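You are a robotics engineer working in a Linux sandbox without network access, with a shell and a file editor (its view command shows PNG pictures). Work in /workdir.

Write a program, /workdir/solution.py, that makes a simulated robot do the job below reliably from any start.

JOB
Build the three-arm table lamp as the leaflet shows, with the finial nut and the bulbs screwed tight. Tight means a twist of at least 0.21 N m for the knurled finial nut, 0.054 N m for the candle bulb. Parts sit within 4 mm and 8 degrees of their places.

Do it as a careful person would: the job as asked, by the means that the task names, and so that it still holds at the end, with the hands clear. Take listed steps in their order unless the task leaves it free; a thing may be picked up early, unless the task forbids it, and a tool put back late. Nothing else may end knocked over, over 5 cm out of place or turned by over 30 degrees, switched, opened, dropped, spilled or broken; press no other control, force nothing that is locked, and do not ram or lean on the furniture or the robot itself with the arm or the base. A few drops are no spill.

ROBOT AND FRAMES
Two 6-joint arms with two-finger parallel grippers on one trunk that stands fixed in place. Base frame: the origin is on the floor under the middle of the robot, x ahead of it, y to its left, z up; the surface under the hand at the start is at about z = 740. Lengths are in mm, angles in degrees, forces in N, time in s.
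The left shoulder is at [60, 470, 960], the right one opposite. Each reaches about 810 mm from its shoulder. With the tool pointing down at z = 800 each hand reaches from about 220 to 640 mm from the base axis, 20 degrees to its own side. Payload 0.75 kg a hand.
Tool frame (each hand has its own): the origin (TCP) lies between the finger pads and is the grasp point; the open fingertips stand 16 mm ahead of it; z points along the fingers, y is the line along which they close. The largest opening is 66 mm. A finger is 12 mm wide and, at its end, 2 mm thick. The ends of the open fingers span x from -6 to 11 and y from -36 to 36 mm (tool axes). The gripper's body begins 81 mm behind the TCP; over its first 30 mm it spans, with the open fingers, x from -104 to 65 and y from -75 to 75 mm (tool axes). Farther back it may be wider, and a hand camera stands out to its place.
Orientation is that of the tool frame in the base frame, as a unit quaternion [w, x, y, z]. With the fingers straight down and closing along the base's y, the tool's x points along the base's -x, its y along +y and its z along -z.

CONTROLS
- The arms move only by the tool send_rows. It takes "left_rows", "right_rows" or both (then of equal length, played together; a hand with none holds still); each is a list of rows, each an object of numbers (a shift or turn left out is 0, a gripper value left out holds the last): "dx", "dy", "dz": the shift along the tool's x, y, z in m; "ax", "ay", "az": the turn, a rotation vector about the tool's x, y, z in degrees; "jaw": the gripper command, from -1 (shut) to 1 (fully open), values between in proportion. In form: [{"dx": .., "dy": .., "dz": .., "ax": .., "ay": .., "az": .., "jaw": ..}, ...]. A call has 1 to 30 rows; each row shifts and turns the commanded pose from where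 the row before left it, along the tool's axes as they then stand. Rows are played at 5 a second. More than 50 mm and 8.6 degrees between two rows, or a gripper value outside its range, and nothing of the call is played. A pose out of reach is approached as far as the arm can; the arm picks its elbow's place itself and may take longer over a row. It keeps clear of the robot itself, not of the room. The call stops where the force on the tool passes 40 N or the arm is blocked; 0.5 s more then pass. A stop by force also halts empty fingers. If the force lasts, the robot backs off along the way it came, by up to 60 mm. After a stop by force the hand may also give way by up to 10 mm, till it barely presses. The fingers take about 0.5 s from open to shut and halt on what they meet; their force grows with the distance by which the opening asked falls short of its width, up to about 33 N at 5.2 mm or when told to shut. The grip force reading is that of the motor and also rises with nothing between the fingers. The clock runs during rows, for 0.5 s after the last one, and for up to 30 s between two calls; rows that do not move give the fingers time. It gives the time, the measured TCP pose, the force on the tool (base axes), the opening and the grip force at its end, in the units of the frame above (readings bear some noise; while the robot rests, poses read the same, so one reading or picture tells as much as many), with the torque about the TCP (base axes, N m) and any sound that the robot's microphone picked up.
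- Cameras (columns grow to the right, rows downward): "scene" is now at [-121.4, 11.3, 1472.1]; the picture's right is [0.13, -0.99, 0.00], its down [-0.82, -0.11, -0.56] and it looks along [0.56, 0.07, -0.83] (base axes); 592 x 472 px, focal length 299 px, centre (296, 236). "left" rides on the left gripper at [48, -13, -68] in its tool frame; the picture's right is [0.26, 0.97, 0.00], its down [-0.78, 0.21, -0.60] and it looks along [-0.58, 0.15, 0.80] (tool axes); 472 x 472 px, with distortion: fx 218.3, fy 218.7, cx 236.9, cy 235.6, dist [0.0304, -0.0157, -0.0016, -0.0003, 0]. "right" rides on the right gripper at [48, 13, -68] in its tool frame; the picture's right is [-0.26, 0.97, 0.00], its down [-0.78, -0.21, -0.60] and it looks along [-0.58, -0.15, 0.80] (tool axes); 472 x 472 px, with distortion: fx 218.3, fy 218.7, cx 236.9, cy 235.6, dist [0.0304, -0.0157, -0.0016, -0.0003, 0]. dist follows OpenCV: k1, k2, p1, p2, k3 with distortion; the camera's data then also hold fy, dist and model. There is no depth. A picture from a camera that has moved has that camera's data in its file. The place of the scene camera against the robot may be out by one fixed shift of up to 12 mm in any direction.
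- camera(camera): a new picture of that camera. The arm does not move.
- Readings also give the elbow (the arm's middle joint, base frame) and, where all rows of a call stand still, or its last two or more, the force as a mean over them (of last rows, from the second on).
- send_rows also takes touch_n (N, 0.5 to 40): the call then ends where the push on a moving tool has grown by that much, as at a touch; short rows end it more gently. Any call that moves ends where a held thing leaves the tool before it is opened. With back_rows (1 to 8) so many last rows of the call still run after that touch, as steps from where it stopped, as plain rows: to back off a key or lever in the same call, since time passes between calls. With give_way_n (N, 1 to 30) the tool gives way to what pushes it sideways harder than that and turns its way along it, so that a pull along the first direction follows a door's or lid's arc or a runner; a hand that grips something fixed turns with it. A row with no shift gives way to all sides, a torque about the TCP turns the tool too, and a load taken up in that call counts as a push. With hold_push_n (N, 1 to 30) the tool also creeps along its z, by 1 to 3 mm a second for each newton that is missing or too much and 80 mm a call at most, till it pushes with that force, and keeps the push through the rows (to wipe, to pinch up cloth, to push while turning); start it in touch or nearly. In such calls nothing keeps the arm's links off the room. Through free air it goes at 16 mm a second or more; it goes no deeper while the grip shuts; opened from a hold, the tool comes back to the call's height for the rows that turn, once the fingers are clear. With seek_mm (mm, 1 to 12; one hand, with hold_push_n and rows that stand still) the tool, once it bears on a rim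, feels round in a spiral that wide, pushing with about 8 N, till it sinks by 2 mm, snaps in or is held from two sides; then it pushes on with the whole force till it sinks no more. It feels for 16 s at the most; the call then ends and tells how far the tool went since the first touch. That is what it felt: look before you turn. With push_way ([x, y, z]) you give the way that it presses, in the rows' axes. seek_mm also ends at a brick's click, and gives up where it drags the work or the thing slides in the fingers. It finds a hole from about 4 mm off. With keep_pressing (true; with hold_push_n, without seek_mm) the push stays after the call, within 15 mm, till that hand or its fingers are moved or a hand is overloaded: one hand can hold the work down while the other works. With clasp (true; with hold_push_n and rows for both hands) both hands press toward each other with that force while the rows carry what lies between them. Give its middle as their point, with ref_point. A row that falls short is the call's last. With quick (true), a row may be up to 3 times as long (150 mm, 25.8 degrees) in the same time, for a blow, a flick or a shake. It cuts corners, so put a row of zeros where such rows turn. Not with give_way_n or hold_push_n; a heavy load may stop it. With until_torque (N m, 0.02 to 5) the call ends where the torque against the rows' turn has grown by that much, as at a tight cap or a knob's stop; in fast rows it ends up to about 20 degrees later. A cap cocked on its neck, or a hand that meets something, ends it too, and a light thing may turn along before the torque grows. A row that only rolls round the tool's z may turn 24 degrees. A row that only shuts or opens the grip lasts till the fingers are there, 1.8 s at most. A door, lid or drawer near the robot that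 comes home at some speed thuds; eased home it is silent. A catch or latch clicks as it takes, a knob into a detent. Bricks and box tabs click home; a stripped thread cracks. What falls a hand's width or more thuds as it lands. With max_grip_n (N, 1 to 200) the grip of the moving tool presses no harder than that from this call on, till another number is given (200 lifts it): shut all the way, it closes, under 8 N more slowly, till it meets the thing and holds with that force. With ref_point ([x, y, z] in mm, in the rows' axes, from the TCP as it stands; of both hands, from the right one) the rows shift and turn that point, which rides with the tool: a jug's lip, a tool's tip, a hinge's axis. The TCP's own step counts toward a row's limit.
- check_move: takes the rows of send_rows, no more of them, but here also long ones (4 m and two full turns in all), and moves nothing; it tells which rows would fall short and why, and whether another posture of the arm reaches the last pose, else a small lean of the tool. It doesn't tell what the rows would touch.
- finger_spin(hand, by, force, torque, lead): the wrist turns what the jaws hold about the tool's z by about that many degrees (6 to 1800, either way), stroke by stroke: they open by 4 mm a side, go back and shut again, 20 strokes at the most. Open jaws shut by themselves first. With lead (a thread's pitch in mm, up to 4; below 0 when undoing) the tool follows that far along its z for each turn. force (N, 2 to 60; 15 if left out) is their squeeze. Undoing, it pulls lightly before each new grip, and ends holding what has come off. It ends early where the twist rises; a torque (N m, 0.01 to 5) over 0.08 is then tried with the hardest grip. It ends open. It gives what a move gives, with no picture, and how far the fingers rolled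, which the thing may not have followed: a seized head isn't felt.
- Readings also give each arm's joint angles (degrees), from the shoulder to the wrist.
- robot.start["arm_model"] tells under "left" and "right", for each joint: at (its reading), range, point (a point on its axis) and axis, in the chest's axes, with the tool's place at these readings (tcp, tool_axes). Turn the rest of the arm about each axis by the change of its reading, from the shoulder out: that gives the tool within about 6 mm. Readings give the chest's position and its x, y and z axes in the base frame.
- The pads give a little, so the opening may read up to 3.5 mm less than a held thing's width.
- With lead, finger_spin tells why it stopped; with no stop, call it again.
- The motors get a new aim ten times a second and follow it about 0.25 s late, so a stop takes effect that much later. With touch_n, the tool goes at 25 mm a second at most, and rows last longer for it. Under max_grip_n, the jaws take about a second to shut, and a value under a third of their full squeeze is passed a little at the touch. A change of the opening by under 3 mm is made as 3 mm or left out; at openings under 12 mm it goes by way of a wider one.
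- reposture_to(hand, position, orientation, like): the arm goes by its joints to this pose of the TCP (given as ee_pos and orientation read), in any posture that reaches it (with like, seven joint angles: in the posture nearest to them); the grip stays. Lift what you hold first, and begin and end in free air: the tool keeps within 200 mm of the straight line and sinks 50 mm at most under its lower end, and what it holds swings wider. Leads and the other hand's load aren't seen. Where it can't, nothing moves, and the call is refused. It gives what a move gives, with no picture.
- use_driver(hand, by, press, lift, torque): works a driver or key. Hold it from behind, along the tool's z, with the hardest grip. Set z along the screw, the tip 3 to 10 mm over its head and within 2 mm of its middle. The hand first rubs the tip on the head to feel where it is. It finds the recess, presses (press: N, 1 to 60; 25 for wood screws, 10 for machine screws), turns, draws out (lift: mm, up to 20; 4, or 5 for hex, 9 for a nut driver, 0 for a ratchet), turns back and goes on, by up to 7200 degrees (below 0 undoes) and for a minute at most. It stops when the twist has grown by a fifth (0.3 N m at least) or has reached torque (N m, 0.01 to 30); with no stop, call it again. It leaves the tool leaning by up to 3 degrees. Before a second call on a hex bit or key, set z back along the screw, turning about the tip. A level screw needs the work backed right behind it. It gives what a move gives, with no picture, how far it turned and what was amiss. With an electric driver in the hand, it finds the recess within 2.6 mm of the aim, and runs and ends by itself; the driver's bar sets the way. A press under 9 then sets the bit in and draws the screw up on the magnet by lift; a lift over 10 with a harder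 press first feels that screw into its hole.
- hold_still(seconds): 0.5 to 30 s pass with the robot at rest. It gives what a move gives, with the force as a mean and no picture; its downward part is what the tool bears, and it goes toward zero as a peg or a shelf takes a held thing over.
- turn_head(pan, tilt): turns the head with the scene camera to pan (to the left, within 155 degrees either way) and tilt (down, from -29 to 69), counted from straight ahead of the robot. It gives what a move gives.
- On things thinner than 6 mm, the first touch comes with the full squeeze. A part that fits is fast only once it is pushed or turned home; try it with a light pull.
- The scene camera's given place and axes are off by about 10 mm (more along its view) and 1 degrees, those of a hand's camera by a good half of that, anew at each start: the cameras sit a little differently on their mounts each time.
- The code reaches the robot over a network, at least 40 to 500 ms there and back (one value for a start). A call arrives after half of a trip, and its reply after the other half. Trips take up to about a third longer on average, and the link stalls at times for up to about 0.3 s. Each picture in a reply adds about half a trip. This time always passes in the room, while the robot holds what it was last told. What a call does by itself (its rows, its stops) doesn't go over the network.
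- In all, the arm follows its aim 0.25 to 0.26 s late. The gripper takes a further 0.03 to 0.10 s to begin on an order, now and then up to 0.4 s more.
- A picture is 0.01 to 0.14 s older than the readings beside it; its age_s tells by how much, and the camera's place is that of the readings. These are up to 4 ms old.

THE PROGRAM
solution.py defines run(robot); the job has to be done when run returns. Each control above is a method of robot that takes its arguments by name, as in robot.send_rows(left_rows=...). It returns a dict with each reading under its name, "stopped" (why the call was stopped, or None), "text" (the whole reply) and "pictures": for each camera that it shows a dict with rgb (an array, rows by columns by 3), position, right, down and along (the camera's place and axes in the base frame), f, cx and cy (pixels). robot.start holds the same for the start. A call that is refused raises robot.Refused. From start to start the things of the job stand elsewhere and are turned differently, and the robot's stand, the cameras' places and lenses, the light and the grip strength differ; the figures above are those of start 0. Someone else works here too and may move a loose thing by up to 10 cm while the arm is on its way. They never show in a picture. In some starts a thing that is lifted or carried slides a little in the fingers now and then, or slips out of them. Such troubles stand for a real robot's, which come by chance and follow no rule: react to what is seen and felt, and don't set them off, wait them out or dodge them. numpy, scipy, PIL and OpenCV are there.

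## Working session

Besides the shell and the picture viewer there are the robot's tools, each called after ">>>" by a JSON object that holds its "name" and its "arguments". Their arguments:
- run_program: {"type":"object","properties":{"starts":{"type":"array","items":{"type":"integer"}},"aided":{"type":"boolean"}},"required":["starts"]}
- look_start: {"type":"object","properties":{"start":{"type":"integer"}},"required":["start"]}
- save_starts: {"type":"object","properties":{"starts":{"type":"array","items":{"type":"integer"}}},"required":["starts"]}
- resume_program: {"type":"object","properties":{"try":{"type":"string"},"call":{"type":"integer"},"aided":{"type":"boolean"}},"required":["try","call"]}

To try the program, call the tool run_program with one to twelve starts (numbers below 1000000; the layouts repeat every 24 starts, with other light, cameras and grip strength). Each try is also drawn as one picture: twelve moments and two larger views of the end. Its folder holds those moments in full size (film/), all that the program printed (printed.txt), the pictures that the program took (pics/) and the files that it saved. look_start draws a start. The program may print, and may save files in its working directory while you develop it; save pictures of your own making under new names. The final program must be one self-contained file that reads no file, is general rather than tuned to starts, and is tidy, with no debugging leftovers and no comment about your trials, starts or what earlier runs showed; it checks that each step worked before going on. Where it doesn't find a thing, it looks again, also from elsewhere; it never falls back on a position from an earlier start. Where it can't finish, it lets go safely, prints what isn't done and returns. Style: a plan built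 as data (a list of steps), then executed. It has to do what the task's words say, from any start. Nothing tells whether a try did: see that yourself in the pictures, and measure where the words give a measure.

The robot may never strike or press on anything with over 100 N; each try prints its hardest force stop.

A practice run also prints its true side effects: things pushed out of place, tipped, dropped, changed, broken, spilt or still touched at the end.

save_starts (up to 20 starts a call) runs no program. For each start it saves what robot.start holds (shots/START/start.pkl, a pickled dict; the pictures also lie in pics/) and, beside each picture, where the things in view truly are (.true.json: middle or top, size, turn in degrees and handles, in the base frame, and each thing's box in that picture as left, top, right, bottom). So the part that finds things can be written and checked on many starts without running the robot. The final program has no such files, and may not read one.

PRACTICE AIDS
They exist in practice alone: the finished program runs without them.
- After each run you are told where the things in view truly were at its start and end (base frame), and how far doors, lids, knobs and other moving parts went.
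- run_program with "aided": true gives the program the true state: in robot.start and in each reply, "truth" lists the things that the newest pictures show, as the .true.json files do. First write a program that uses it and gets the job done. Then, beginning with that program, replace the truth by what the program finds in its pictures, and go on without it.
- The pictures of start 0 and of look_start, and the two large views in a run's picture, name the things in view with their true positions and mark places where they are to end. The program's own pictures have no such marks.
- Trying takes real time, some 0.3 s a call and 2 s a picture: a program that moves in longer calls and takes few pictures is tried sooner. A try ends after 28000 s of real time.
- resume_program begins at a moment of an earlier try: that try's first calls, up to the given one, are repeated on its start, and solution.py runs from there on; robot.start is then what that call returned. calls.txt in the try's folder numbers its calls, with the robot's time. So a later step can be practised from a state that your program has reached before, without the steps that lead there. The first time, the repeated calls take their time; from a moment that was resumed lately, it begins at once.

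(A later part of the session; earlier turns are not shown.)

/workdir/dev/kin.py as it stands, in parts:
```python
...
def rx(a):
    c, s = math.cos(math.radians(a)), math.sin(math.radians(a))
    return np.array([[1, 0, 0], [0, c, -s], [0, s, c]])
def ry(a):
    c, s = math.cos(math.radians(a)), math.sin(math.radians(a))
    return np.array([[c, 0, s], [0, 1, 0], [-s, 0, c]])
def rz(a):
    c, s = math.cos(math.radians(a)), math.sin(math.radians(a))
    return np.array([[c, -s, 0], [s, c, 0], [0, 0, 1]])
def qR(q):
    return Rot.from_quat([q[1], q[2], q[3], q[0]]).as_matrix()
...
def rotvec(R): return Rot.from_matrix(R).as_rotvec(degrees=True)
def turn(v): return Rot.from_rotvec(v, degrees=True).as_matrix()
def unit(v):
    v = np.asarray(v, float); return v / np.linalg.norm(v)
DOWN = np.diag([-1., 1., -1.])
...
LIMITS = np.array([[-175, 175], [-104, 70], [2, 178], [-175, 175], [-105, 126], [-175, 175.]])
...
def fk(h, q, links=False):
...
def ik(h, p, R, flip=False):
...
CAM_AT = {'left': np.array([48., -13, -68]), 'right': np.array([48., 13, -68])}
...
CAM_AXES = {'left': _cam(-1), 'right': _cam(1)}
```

```bash
cd /workdir; cat > dev/base1.py <<'EOF'
import pickle, time
LOG = []
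class Bot:
    def __init__(s, robot):
        s.r = robot; s.last = robot.start; s.cmd = {}
        for h in ('left', 'right'):
            s.cmd[h] = s.pose(h)
    def pose(s, h):
        return np.array(s.last[h + '_ee_pos'], float), qR(s.last[h + '_orientation'])
    def call(s, name, **kw):
        t=time.time()
        r = getattr(s.r, name)(**kw)
        if 'left_ee_pos' in r: s.last = r
        LOG.append(dict(name=name, kw=kw, r=r, last={k:v for k,v in s.last.items() if k not in ('pictures','truth')}, cmd=dict(s.cmd), t=time.time()-t))
        return r
    def play(s, h, poses, jaw=None, quiet=False, **kw):
        rows = []; p0, R0 = s.cmd[h]
        for p, R in poses:
            d = R0.T @ (p - p0) / 1000; a = rotvec(R0.T @ R)
            rows.append(dict(dx=d[0], dy=d[1], dz=d[2], ax=a[0], ay=a[1], az=a[2])); p0, R0 = p, R
        if jaw is not None: rows[0]['jaw'] = jaw
        s.cmd[h] = (p0, R0)
        for i in range(0, len(rows), 30):
            r = s.call('send_rows', **{h + '_rows': rows[i:i + 30]}, **kw)
        pm, Rm = s.pose(h)
        if not quiet: print(len(LOG), h, 'cmd', p0.round(1), 'err', (pm - p0).round(1), rotvec(Rm @ R0.T).round(1), 'F', r[h + '_wrist_force'], r['stopped'], r['clock'], [k for k in r if 'reach' in k or 'short' in k])
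        return r
    def move(s, h, p, R, step=35., astep=7., **kw):
        p = np.array(p, float); p0, R0 = s.cmd[h]
        rv = rotvec(R0.T @ R)
        n = max(1, int(math.ceil(max(np.linalg.norm(p - p0) / step, np.linalg.norm(rv) / astep))))
        return s.play(h, [(p0 + (p - p0) * (i + 1) / n, R0 @ turn(rv * (i + 1) / n)) for i in range(n)], **kw)
    def goq(s, h, q, **kw):
        q0 = ik(h, *s.cmd[h])
        for n in range(1, 200):
            P = [fk(h, q0 + (q - q0) * i / n) for i in range(n + 1)]
            if all(np.linalg.norm(a[0] - b[0]) < 42 and np.linalg.norm(rotvec(a[1].T @ b[1])) < 8.2 for a, b in zip(P, P[1:])): break
        return s.play(h, P[1:], **kw)
    def pic(s, h):
        return s.call('camera', camera=h)['pictures'][h]
def dump():
    pickle.dump(LOG, open('log.pkl', 'wb'))
def view_pose(h, at, look, prefer=None):
    """joint angles that put the camera at `at`, looking along `look`."""
    look = unit(look); best = None
    e1 = unit(np.cross(look, [0.01, 0.02, 1])); e2 = np.cross(look, e1)
    for a in range(0, 360, 5):
        C = np.array([e1, e2, look]).T @ rz(a)
        R = C @ CAM_AXES[h].T
        p = np.array(at) - R @ CAM_AT[h]
        q = ik(h, p, R)
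        if q is None or (q < LIMITS[:, 0] + 8).any() or (q > LIMITS[:, 1] - 8).any() or q[2] < 28 or q[4] < 15 or abs(q[3]) > 110: continue
        pts = [p + R @ np.array(v) for v in [(0, 36, 16), (0, -36, 16), (65, 75, -81), (65, -75, -81), (-104, 40, -81), (-104, -40, -81), (-20,75,-81), (-20,-75,-81)]]
        low = min(v[2] for v in pts)
        cost = -low + 0.1 * abs(q[5]) + 0.1 * abs(q[3])
        if best is None or cost < best[0]: best = (cost, q, low, p)
    return best
EOF
cat > dev/t2.py <<'EOF'
exec(open('kin.py').read()); exec(open('base1.py').read())
n=np.array([-0.89,0,0.45]); up=np.array([.45,0,.89]); c=np.array([732,-50,882.])
for v in (90,0,-80):
  for y in (90,-50,-190):
    for h in ('left','right'):
      for D in (150,):
        P=np.array([c[0],y,c[2]])+up*v
        at=P+n*D; at[2]=max(at[2],960)
        b=view_pose(h,at,P-at)
        print(v,y,h,at.round(),None if b is None else (b[1].round(),round(b[2]),b[3].round()))
EOF
cd dev; python3 t2.py
```

```text
90 90 left [ 639.   90. 1030.] (array([27., 56., 34., 26., 30., 56.]), 952, array([714.,  89., 991.]))
90 90 right [ 639.   90. 1030.] None
90 -50 left [ 639.  -50. 1030.] None
90 -50 right [ 639.  -50. 1030.] (array([31., 61., 29., 23., 21., 71.]), 946, array([714., -49., 991.]))
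90 -190 left [ 639. -190. 1030.] None
90 -190 right [ 639. -190. 1030.] (array([19., 53., 31., 20., 53., 35.]), 957, array([ 714., -190.,  991.]))
0 90 left [598.  90. 960.] (array([29., 58., 33., 13., 47., 46.]), 883, array([671.,  90., 917.]))
0 90 right [598.  90. 960.] None
0 -50 left [598. -50. 960.] None
0 -50 right [598. -50. 960.] (array([32., 60., 32., 15., 38., 56.]), 880, array([671., -49., 917.]))
0 -190 left [ 598. -190.  960.] None
0 -190 right [ 598. -190.  960.] (array([25., 56., 30.,  0., 67., 22.]), 896, array([ 671., -190.,  917.]))
-80 90 left [562.  90. 960.] (array([30., 56., 36., 19., 61., 51.]), 864, array([618.,  90., 897.]))
-80 90 right [562.  90. 960.] None
-80 -50 left [562. -50. 960.] (array([ 44.,  62.,  40., -19.,  16., 142.]), 855, array([619., -51., 897.]))
-80 -50 right [562. -50. 960.] (array([33., 57., 37., 20., 52., 61.]), 862, array([618., -49., 897.]))
-80 -190 left [ 562. -190.  960.] None
-80 -190 right [ 562. -190.  960.] (array([24., 56., 32., 10., 80., 26.]), 873, array([ 618., -190.,  897.]))
```

```bash
cd /workdir; cat dev/kin.py dev/base1.py > solution.py; cat >> solution.py <<'EOF'
def run(robot):
    b = Bot(robot); t=time.time()
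    def look(h, at, P, lift=True):
        at=np.array(at,float); P=np.array(P,float)
        v=view_pose(h, at, P-at)
        if v is None: print('no pose', at); return
        p,R=fk(h,v[1]); print('low',v[2])
        up=None
        for dz in range(int(max(0,985-v[2])),-1,-10):
            up=ik(h,p+[0,0,dz],R)
            if up is not None and up[2]>24: break
        if lift: b.goq(h,up)
        b.goq(h,v[1]); b.pic(h); print('PIC',len(LOG),h,at,P)
        if lift: b.goq(h,up)
    n=np.array([-0.89,0,0.45]); up=np.array([.45,0,.89]); c=np.array([732,-50,882.])
    def leaf(h,v,y):
        P=np.array([c[0],y,c[2]])+up*v; at=P+n*150; at[2]=max(at[2],965); look(h,at,P)
    b.move('right',[350,-300,1050],DOWN)
    for v in (90,0,-80): leaf('left',v,80)
    look('left',[540,130,865],[585,100,755])
    look('left',[423,100,880],[423,100,760])
    look('left',[350,130,850],[423,100,760])
    look('left',[260,200,830],[329,180,755])
    look('left',[408,246,930],[408,246,760])
    look('left',[300,260,850],[408,246,780])
    b.goq('left',ik('left',np.array([300,380,1050.]),DOWN))
    for v,y in ((90,-50),(0,-50),(-80,-130),(0,-190),(90,-190)): leaf('right',v,y)
    look('right',[270,-262,850],[383,-262,800])
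    look('right',[383,-262,940],[383,-262,800])
    look('right',[290,-169,835],[365,-169,767])
    look('right',[365,-169,880],[365,-169,767])
    look('right',[300,-60,835],[373,-42,756])
    look('right',[390,-90,920],[513,-50,850])
    look('right',[460,-380,880],[450,-350,765])
    dump()
    print(time.time()-t)
EOF
```

```text
(no output)
```

>>> {"name": "run_program", "arguments": {"starts": [0], "aided": true}}

```text
start 0: the program ran to its end; ended at 159 s after 86 calls; force stops 0; side effects: none; picture: runs/005_start0/film.png
truly, at the start (base frame, mm): lamp foot middle [513.0, -50.0, 829.0], turned -90.0 degrees; brass stem middle [365.0, -169.0, 767.0], turned 66.0 degrees; china bead middle [400.0, 21.0, 764.0], turned -114.0 degrees; lamp hub middle [423.0, 100.0, 762.0], turned -90.0 degrees; hub cover middle [373.0, -42.0, 756.0], turned -90.0 degrees; lamp arm middle [383.0, -262.0, 800.0], turned -90.0 degrees; drip pan middle [329.0, 180.0, 755.0], turned 77.0 degrees; candle sleeve middle [541.0, 77.0, 763.0], turned 12.0 degrees; tulip shade middle [408.0, 246.0, 783.0], turned 79.0 degrees; lamp arm middle [478.0, -262.0, 800.0], turned -90.0 degrees; drip pan middle [488.0, 188.0, 755.0], turned -90.0 degrees; candle sleeve middle [488.0, 91.0, 763.0], turned 56.0 degrees; tulip shade middle [380.0, 382.0, 774.0], turned -44.0 degrees; lamp arm middle [573.0, -262.0, 800.0], turned -90.0 degrees; drip pan middle [583.0, 188.0, 755.0], turned -90.0 degrees; candle sleeve middle [543.0, -159.0, 763.0], turned -45.0 degrees
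truly, at the end (base frame, mm): lamp foot middle [513.0, -50.0, 829.0], turned -90.0 degrees; brass stem middle [367.0, -166.0, 767.0], turned 67.0 degrees; china bead middle [400.0, 21.0, 764.0], turned -114.0 degrees; lamp hub middle [393.0, 180.0, 762.0], turned -91.0 degrees; hub cover middle [373.0, -42.0, 756.0], turned -90.0 degrees; lamp arm middle [381.0, -262.0, 800.0], turned -91.0 degrees; drip pan middle [329.0, 180.0, 755.0], turned 77.0 degrees; candle sleeve middle [541.0, 77.0, 763.0], turned 12.0 degrees; tulip shade middle [408.0, 246.0, 783.0], turned 79.0 degrees; lamp arm middle [493.0, -267.0, 778.0], turned -118.0 degrees; drip pan middle [488.0, 188.0, 755.0], turned -90.0 degrees; candle sleeve middle [488.0, 91.0, 763.0], turned 56.0 degrees; tulip shade middle [380.0, 382.0, 774.0], turned -44.0 degrees; lamp arm middle [573.0, -262.0, 800.0], turned -90.0 degrees; drip pan middle [583.0, 188.0, 755.0], turned -90.0 degrees; candle sleeve middle [543.0, -159.0, 763.0], turned -45.0 degrees
2.  800.]
62 right cmd [ 346.7 -262.2  998.2] err [-1.9 -2.8 -8.3] [-0.3  0.4 -0.3] F [0.7, -1.3, -3.7] None 111.7 []
low 837.4543999010099
63 right cmd [ 382.3 -262.5 1002.8] err [-0.7 -0.4 -0.5] [ 0.2 -0.2 -0.2] F [-6.5, -3.8, -1.2] None 115.0 []
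64 right cmd [ 382.3 -262.5  855.8] err [2.7 2.7 7.4] [ 0.7 -0.3 -0.5] F [1.4, 1.0, 3.7] None 117.0 []
PIC 65 right [ 383. -262.  940.] [ 383. -262.  800.]
66 right cmd [ 382.3 -262.5 1002.8] err [-1.   2.  -7.7] [-0.2  1.3 -0.2] F [1.8, 1.1, -3.0] None 119.7 []
low 761.8313353371103
67 right cmd [ 351.9 -169.3 1000.8] err [-0.8 -0.6 -3. ] [-0.   0.8  0. ] F [3.3, 6.3, 0.9] None 122.2 []
68 right cmd [ 351.9 -169.3  777.8] err [10.2 11.7 22.7] [ 1.4 -1.8  0.3] F [-5.8, -5.2, 34.1] None 124.5 []
PIC 69 right [ 290. -169.  835.] [ 365. -169.  767.]
70 right cmd [ 351.9 -169.3 1000.8] err [ -0.7  -0.5 -10.1] [-0.8  0.7 -0.3] F [0.7, 0.5, -3.5] None 127.7 []
low 777.4543999010099
71 right cmd [ 364.4 -169.6 1002.8] err [-1.3  0.1 -0.6] [ 0.3 -1.8 -1.2] F [-7.3, -6.3, -2.0] None 130.5 []
72 right cmd [ 364.4 -169.6  795.8] err [4.6 4.6 3.8] [ 0.7 -1.6 -1.1] F [0.9, -0.7, 1.1] None 132.7 []
PIC 73 right [ 365. -169.  880.] [ 365. -169.  767.]
74 right cmd [ 364.4 -169.6 1002.8] err [  0.6  -0.9 -12.1] [-0.4 -0.3 -1. ] F [0.7, 1.2, -3.3] None 135.9 []
low 757.220273649996
75 right cmd [ 355.9  -46.5 1000.4] err [ 1.4 -1.8 -9.3] [-0.6 -0.2 -0.6] F [6.2, 8.2, 0.8] None 138.1 []
76 right cmd [355.9 -46.5 773.4] err [8.8 5.8 6.5] [ 0.6 -1.5 -1. ] F [1.3, 0.6, 1.5] None 140.3 []
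PIC 77 right [300. -60. 835.] [373. -42. 756.]
78 right cmd [ 355.9  -46.5 1000.4] err [  2.3   2.8 -13.5] [-1.1 -0.8 -1.3] F [0.9, 2.0, -3.8] None 143.4 []
low 863.8766298804175
79 right cmd [ 460.1  -67.4 1000.2] err [ 1.   0.3 -8.7] [-0.6  0.1 -1.2] F [7.7, 8.1, 1.1] None 145.1 []
80 right cmd [460.1 -67.4 879.2] err [ 2.6 -0.2  6.6] [ 0.4 -1.6 -0.7] F [0.3, 1.0, 1.9] None 146.9 []
PIC 81 right [390. -90. 920.] [513. -50. 850.]
82 right cmd [ 460.1  -67.4 1000.2] err [  1.2  -3.6 -14.2] [-0.9 -0.4 -1.2] F [0.6, 1.2, -3.3] None 149.5 []
low 783.8776177471835
83 right cmd [ 453.7 -359.2  999.6] err [-3.7  0.6 -7.1] [ 0.8 -0.7 -1.1] F [5.2, 2.2, 0.2] None 153.8 []
84 right cmd [ 453.7 -359.2  798.6] err [ 6.  -0.4  9. ] [ 1.1 -1.8 -1.5] F [0.0, 1.0, 2.5] None 155.9 []
PIC 85 right [ 460. -380.  880.] [ 450. -350.  765.]
86 right cmd [ 453.7 -359.2  999.6] err [ -4.9  -2.1 -10.4] [ 0.2 -0.6 -0.8] F [-1.0, -0.1, -2.7] None 159.1 []
119.99970889091492
```

```bash
cd /workdir; grep -E "PIC|no pose" runs/005_start0/printed.txt; cat > dev/mont.py <<'EOF'
import sys,glob
from PIL import Image, ImageDraw
def mont(files,out,cols=3,scale=1.0,rot=0,crop=None):
    ims=[]
    for f in files:
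        im=Image.open(f).convert('RGB')
        if crop: im=im.crop(crop)
        if rot: im=im.rotate(rot)
        if scale!=1: im=im.resize((int(im.width*scale),int(im.height*scale)),Image.LANCZOS)
        ImageDraw.Draw(im).text((3,3),f.split('/')[-1],fill=(255,255,0))
        ims.append(im)
    w=max(i.width for i in ims);h=max(i.height for i in ims)
    W=Image.new('RGB',(w*cols,h*((len(ims)+cols-1)//cols)))
    for j,im in enumerate(ims): W.paste(im,((j%cols)*w,(j//cols)*h))
    W.save(out)
if __name__=='__main__':
    mont(sys.argv[5:],sys.argv[1],int(sys.argv[2]),float(sys.argv[3]),float(sys.argv[4]))
EOF
ls runs/005_start0/pics/*.png
```

```text
PIC 4 left [ 639.    80.  1029.6] [772.5  80.  962.1]
PIC 8 left [598.5  80.  965. ] [732.  80. 882.]
PIC 12 left [562.5  80.  965. ] [696.   80.  810.8]
PIC 16 left [540. 130. 865.] [585. 100. 755.]
PIC 20 left [423. 100. 880.] [423. 100. 760.]
PIC 24 left [350. 130. 850.] [423. 100. 760.]
PIC 28 left [260. 200. 830.] [329. 180. 755.]
PIC 32 left [408. 246. 930.] [408. 246. 760.]
PIC 36 left [300. 260. 850.] [408. 246. 780.]
PIC 41 right [ 639.   -50.  1029.6] [772.5 -50.  962.1]
PIC 45 right [598.5 -50.  965. ] [732. -50. 882.]
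PIC 49 right [ 562.5 -130.   965. ] [ 696.  -130.   810.8]
PIC 53 right [ 598.5 -190.   965. ] [ 732. -190.  882.]
PIC 57 right [ 639.  -190.  1029.6] [ 772.5 -190.   962.1]
PIC 61 right [ 270. -262.  850.] [ 383. -262.  800.]
PIC 65 right [ 383. -262.  940.] [ 383. -262.  800.]
PIC 69 right [ 290. -169.  835.] [ 365. -169.  767.]
PIC 73 right [ 365. -169.  880.] [ 365. -169.  767.]
PIC 77 right [300. -60. 835.] [373. -42. 756.]
PIC 81 right [390. -90. 920.] [513. -50. 850.]
PIC 85 right [ 460. -380.  880.] [ 450. -350.  765.]
runs/005_start0/pics/000_left.png
runs/005_start0/pics/000_right.png
runs/005_start0/pics/000_scene.png
runs/005_start0/pics/005_left.png
runs/005_start0/pics/010_left.png
runs/005_start0/pics/015_left.png
runs/005_start0/pics/020_left.png
runs/005_start0/pics/026_left.png
runs/005_start0/pics/031_left.png
runs/005_start0/pics/036_left.png
runs/005_start0/pics/041_left.png
runs/005_start0/pics/046_left.png
runs/005_start0/pics/053_right.png
runs/005_start0/pics/058_right.png
runs/005_start0/pics/063_right.png
runs/005_start0/pics/068_right.png
runs/005_start0/pics/073_right.png
runs/005_start0/pics/078_right.png
runs/005_start0/pics/083_right.png
runs/005_start0/pics/088_right.png
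runs/005_start0/pics/093_right.png
runs/005_start0/pics/098_right.png
runs/005_start0/pics/103_right.png
runs/005_start0/pics/108_right.png
```

```bash
cd /workdir/runs/005_start0/pics; python3 /workdir/dev/mont.py /workdir/dev/a.png 3 1.3 180 005_left.png 053_right.png 073_right.png 010_left.png 058_right.png 068_right.png 015_left.png 063_right.png
```

```text
(no output)
```

View /workdir/dev/a.png

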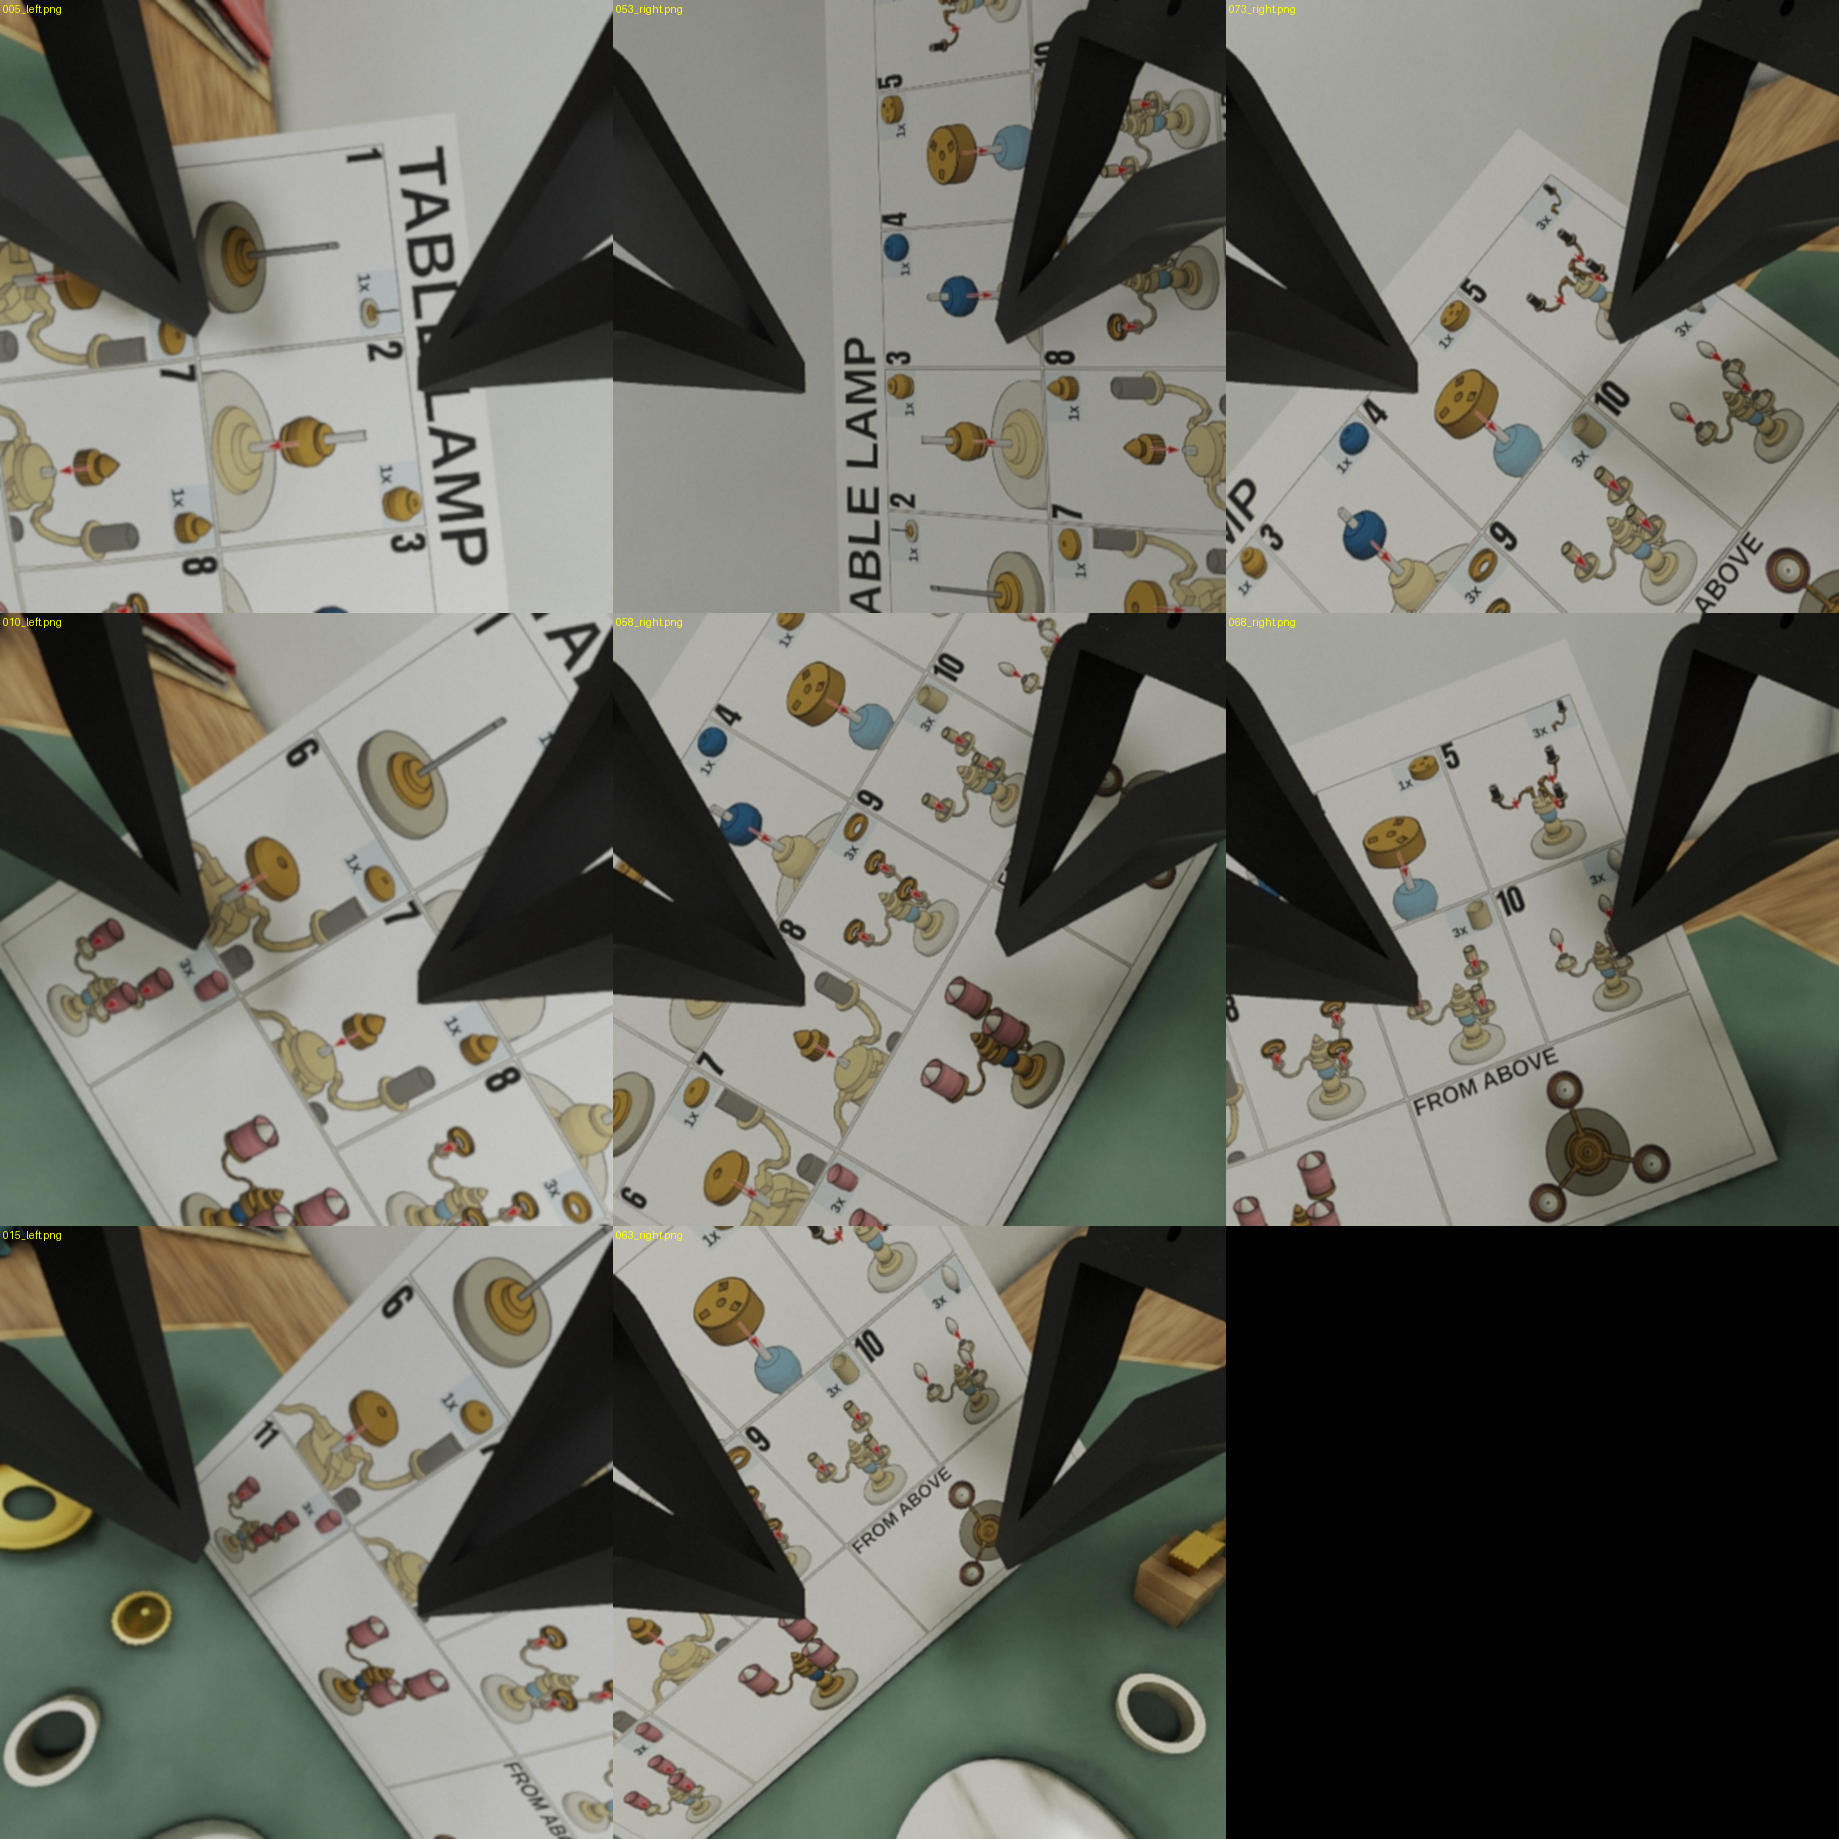

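```bash
cd /workdir
cd runs/005_start0/pics; python3 /workdir/dev/mont.py /workdir/dev/a.png 3 1.3 180 020_left.png 026_left.png 031_left.png 036_left.png 041_left.png 046_left.png;  python3 /workdir/dev/mont.py /workdir/dev/b.png 3 1.3 180 078_right.png 083_right.png 088_right.png 093_right.png 098_right.png 103_right.png 108_right.png
```

```text
(no output)
```

View /workdir/dev/a.png

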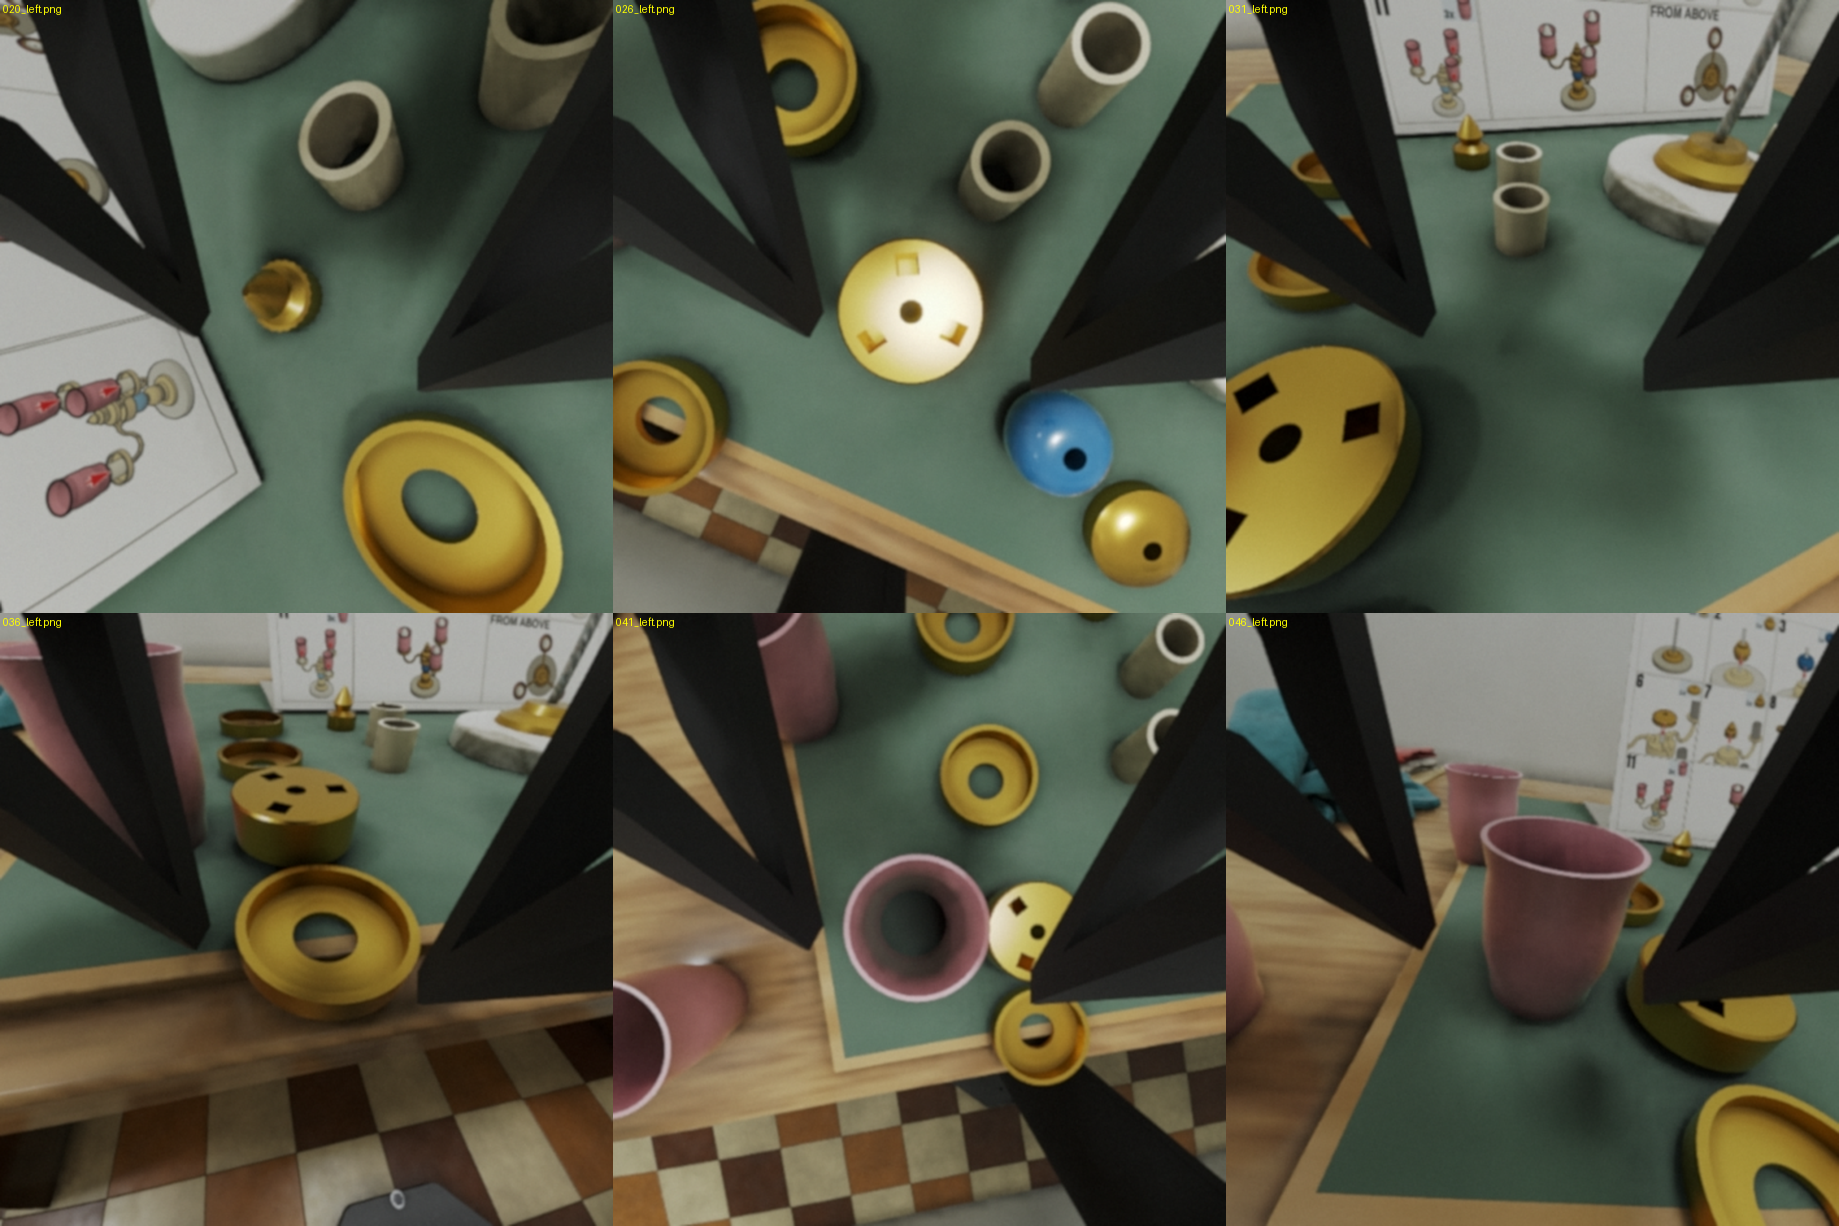

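View /workdir/dev/b.png

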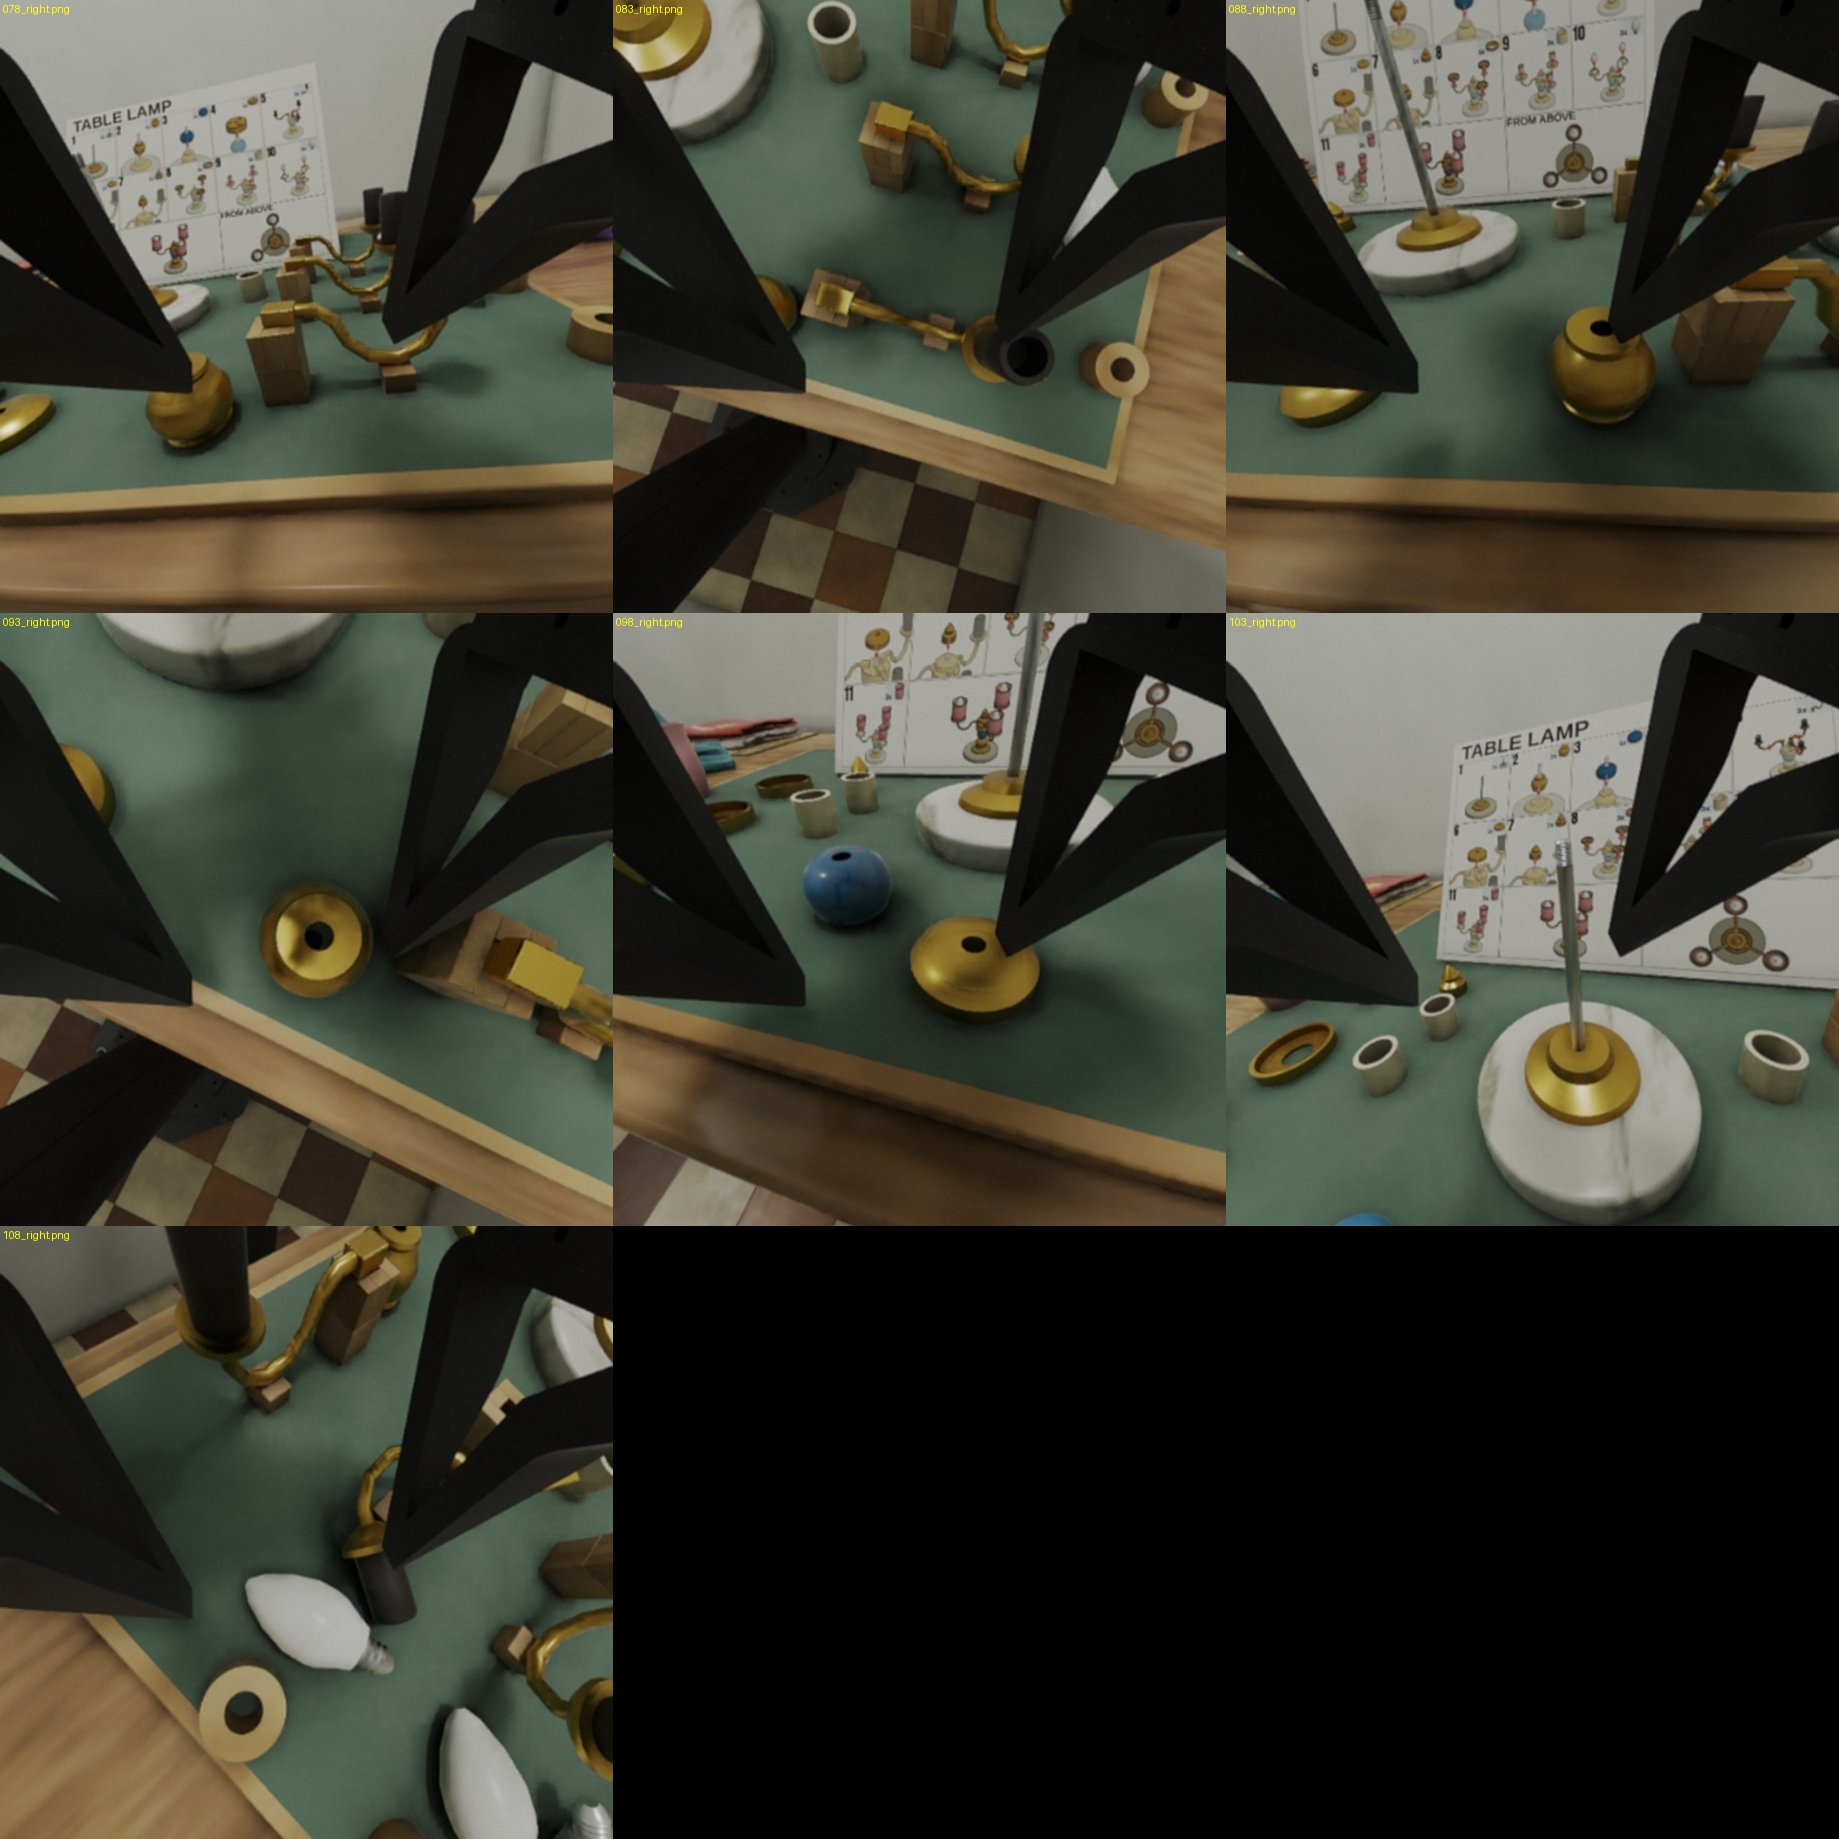

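```bash
cd /workdir; cat dev/kin.py dev/base1.py > solution.py; cat >> solution.py <<'EOF'
def run(robot):
    b = Bot(robot); t=time.time()
    rng=np.random.default_rng(int(robot.start['left_ee_pos'][0]*10))
    foot=np.array([x for x in robot.start['truth'] if x['name']=='lamp foot'][0]['centre'])
    b.move('left',[200,420,1050],DOWN); b.move('right',[200,-420,1050],DOWN)
    b.pic('scene')
    for h,sg in (('right',-1),('left',1)):
        n=0
        while n<22:
            p=np.array([rng.uniform(250,560),sg*rng.uniform(-20,420),rng.uniform(965,1040)])
            az=math.degrees(math.atan2(foot[1]-p[1],foot[0]+150-p[0]))+rng.uniform(-45,45)
            R=rz(az)@ry(-rng.uniform(-30,25))@rx(rng.uniform(-20,20))@DOWN
            q=ik(h,p,R)
            if q is None or q[2]<30 or q[4]>118 or q[4]<20 or abs(q[5])>160: continue
            b.goq(h,q); b.pic(h); n+=1
        # hysteresis and small steps
        p=np.array([380,sg*200,975.]); R=rz(-sg*30)@DOWN
        b.goq(h,ik(h,p,R)); q0=ik(h,p,R)
        for s in (1,-1,1,-1):
            b.goq(h,q0+s*np.array([5,-4,-4,8,8,10]) ); b.goq(h,q0); b.pic(h)
        if h=='right':
            for ax in range(3):
                for d in [3]*6+[-3]*12+[3]*6:
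                    p=p+np.eye(3)[ax]*d; b.move(h,p,R)
            for i in range(3): b.call('hold_still',seconds=2); print(b.pose(h)[0])
        b.goq(h,ik(h,np.array([200,sg*420,1050.]),DOWN))
    dump()
    print(time.time()-t)
EOF
```

```text
(no output)
```

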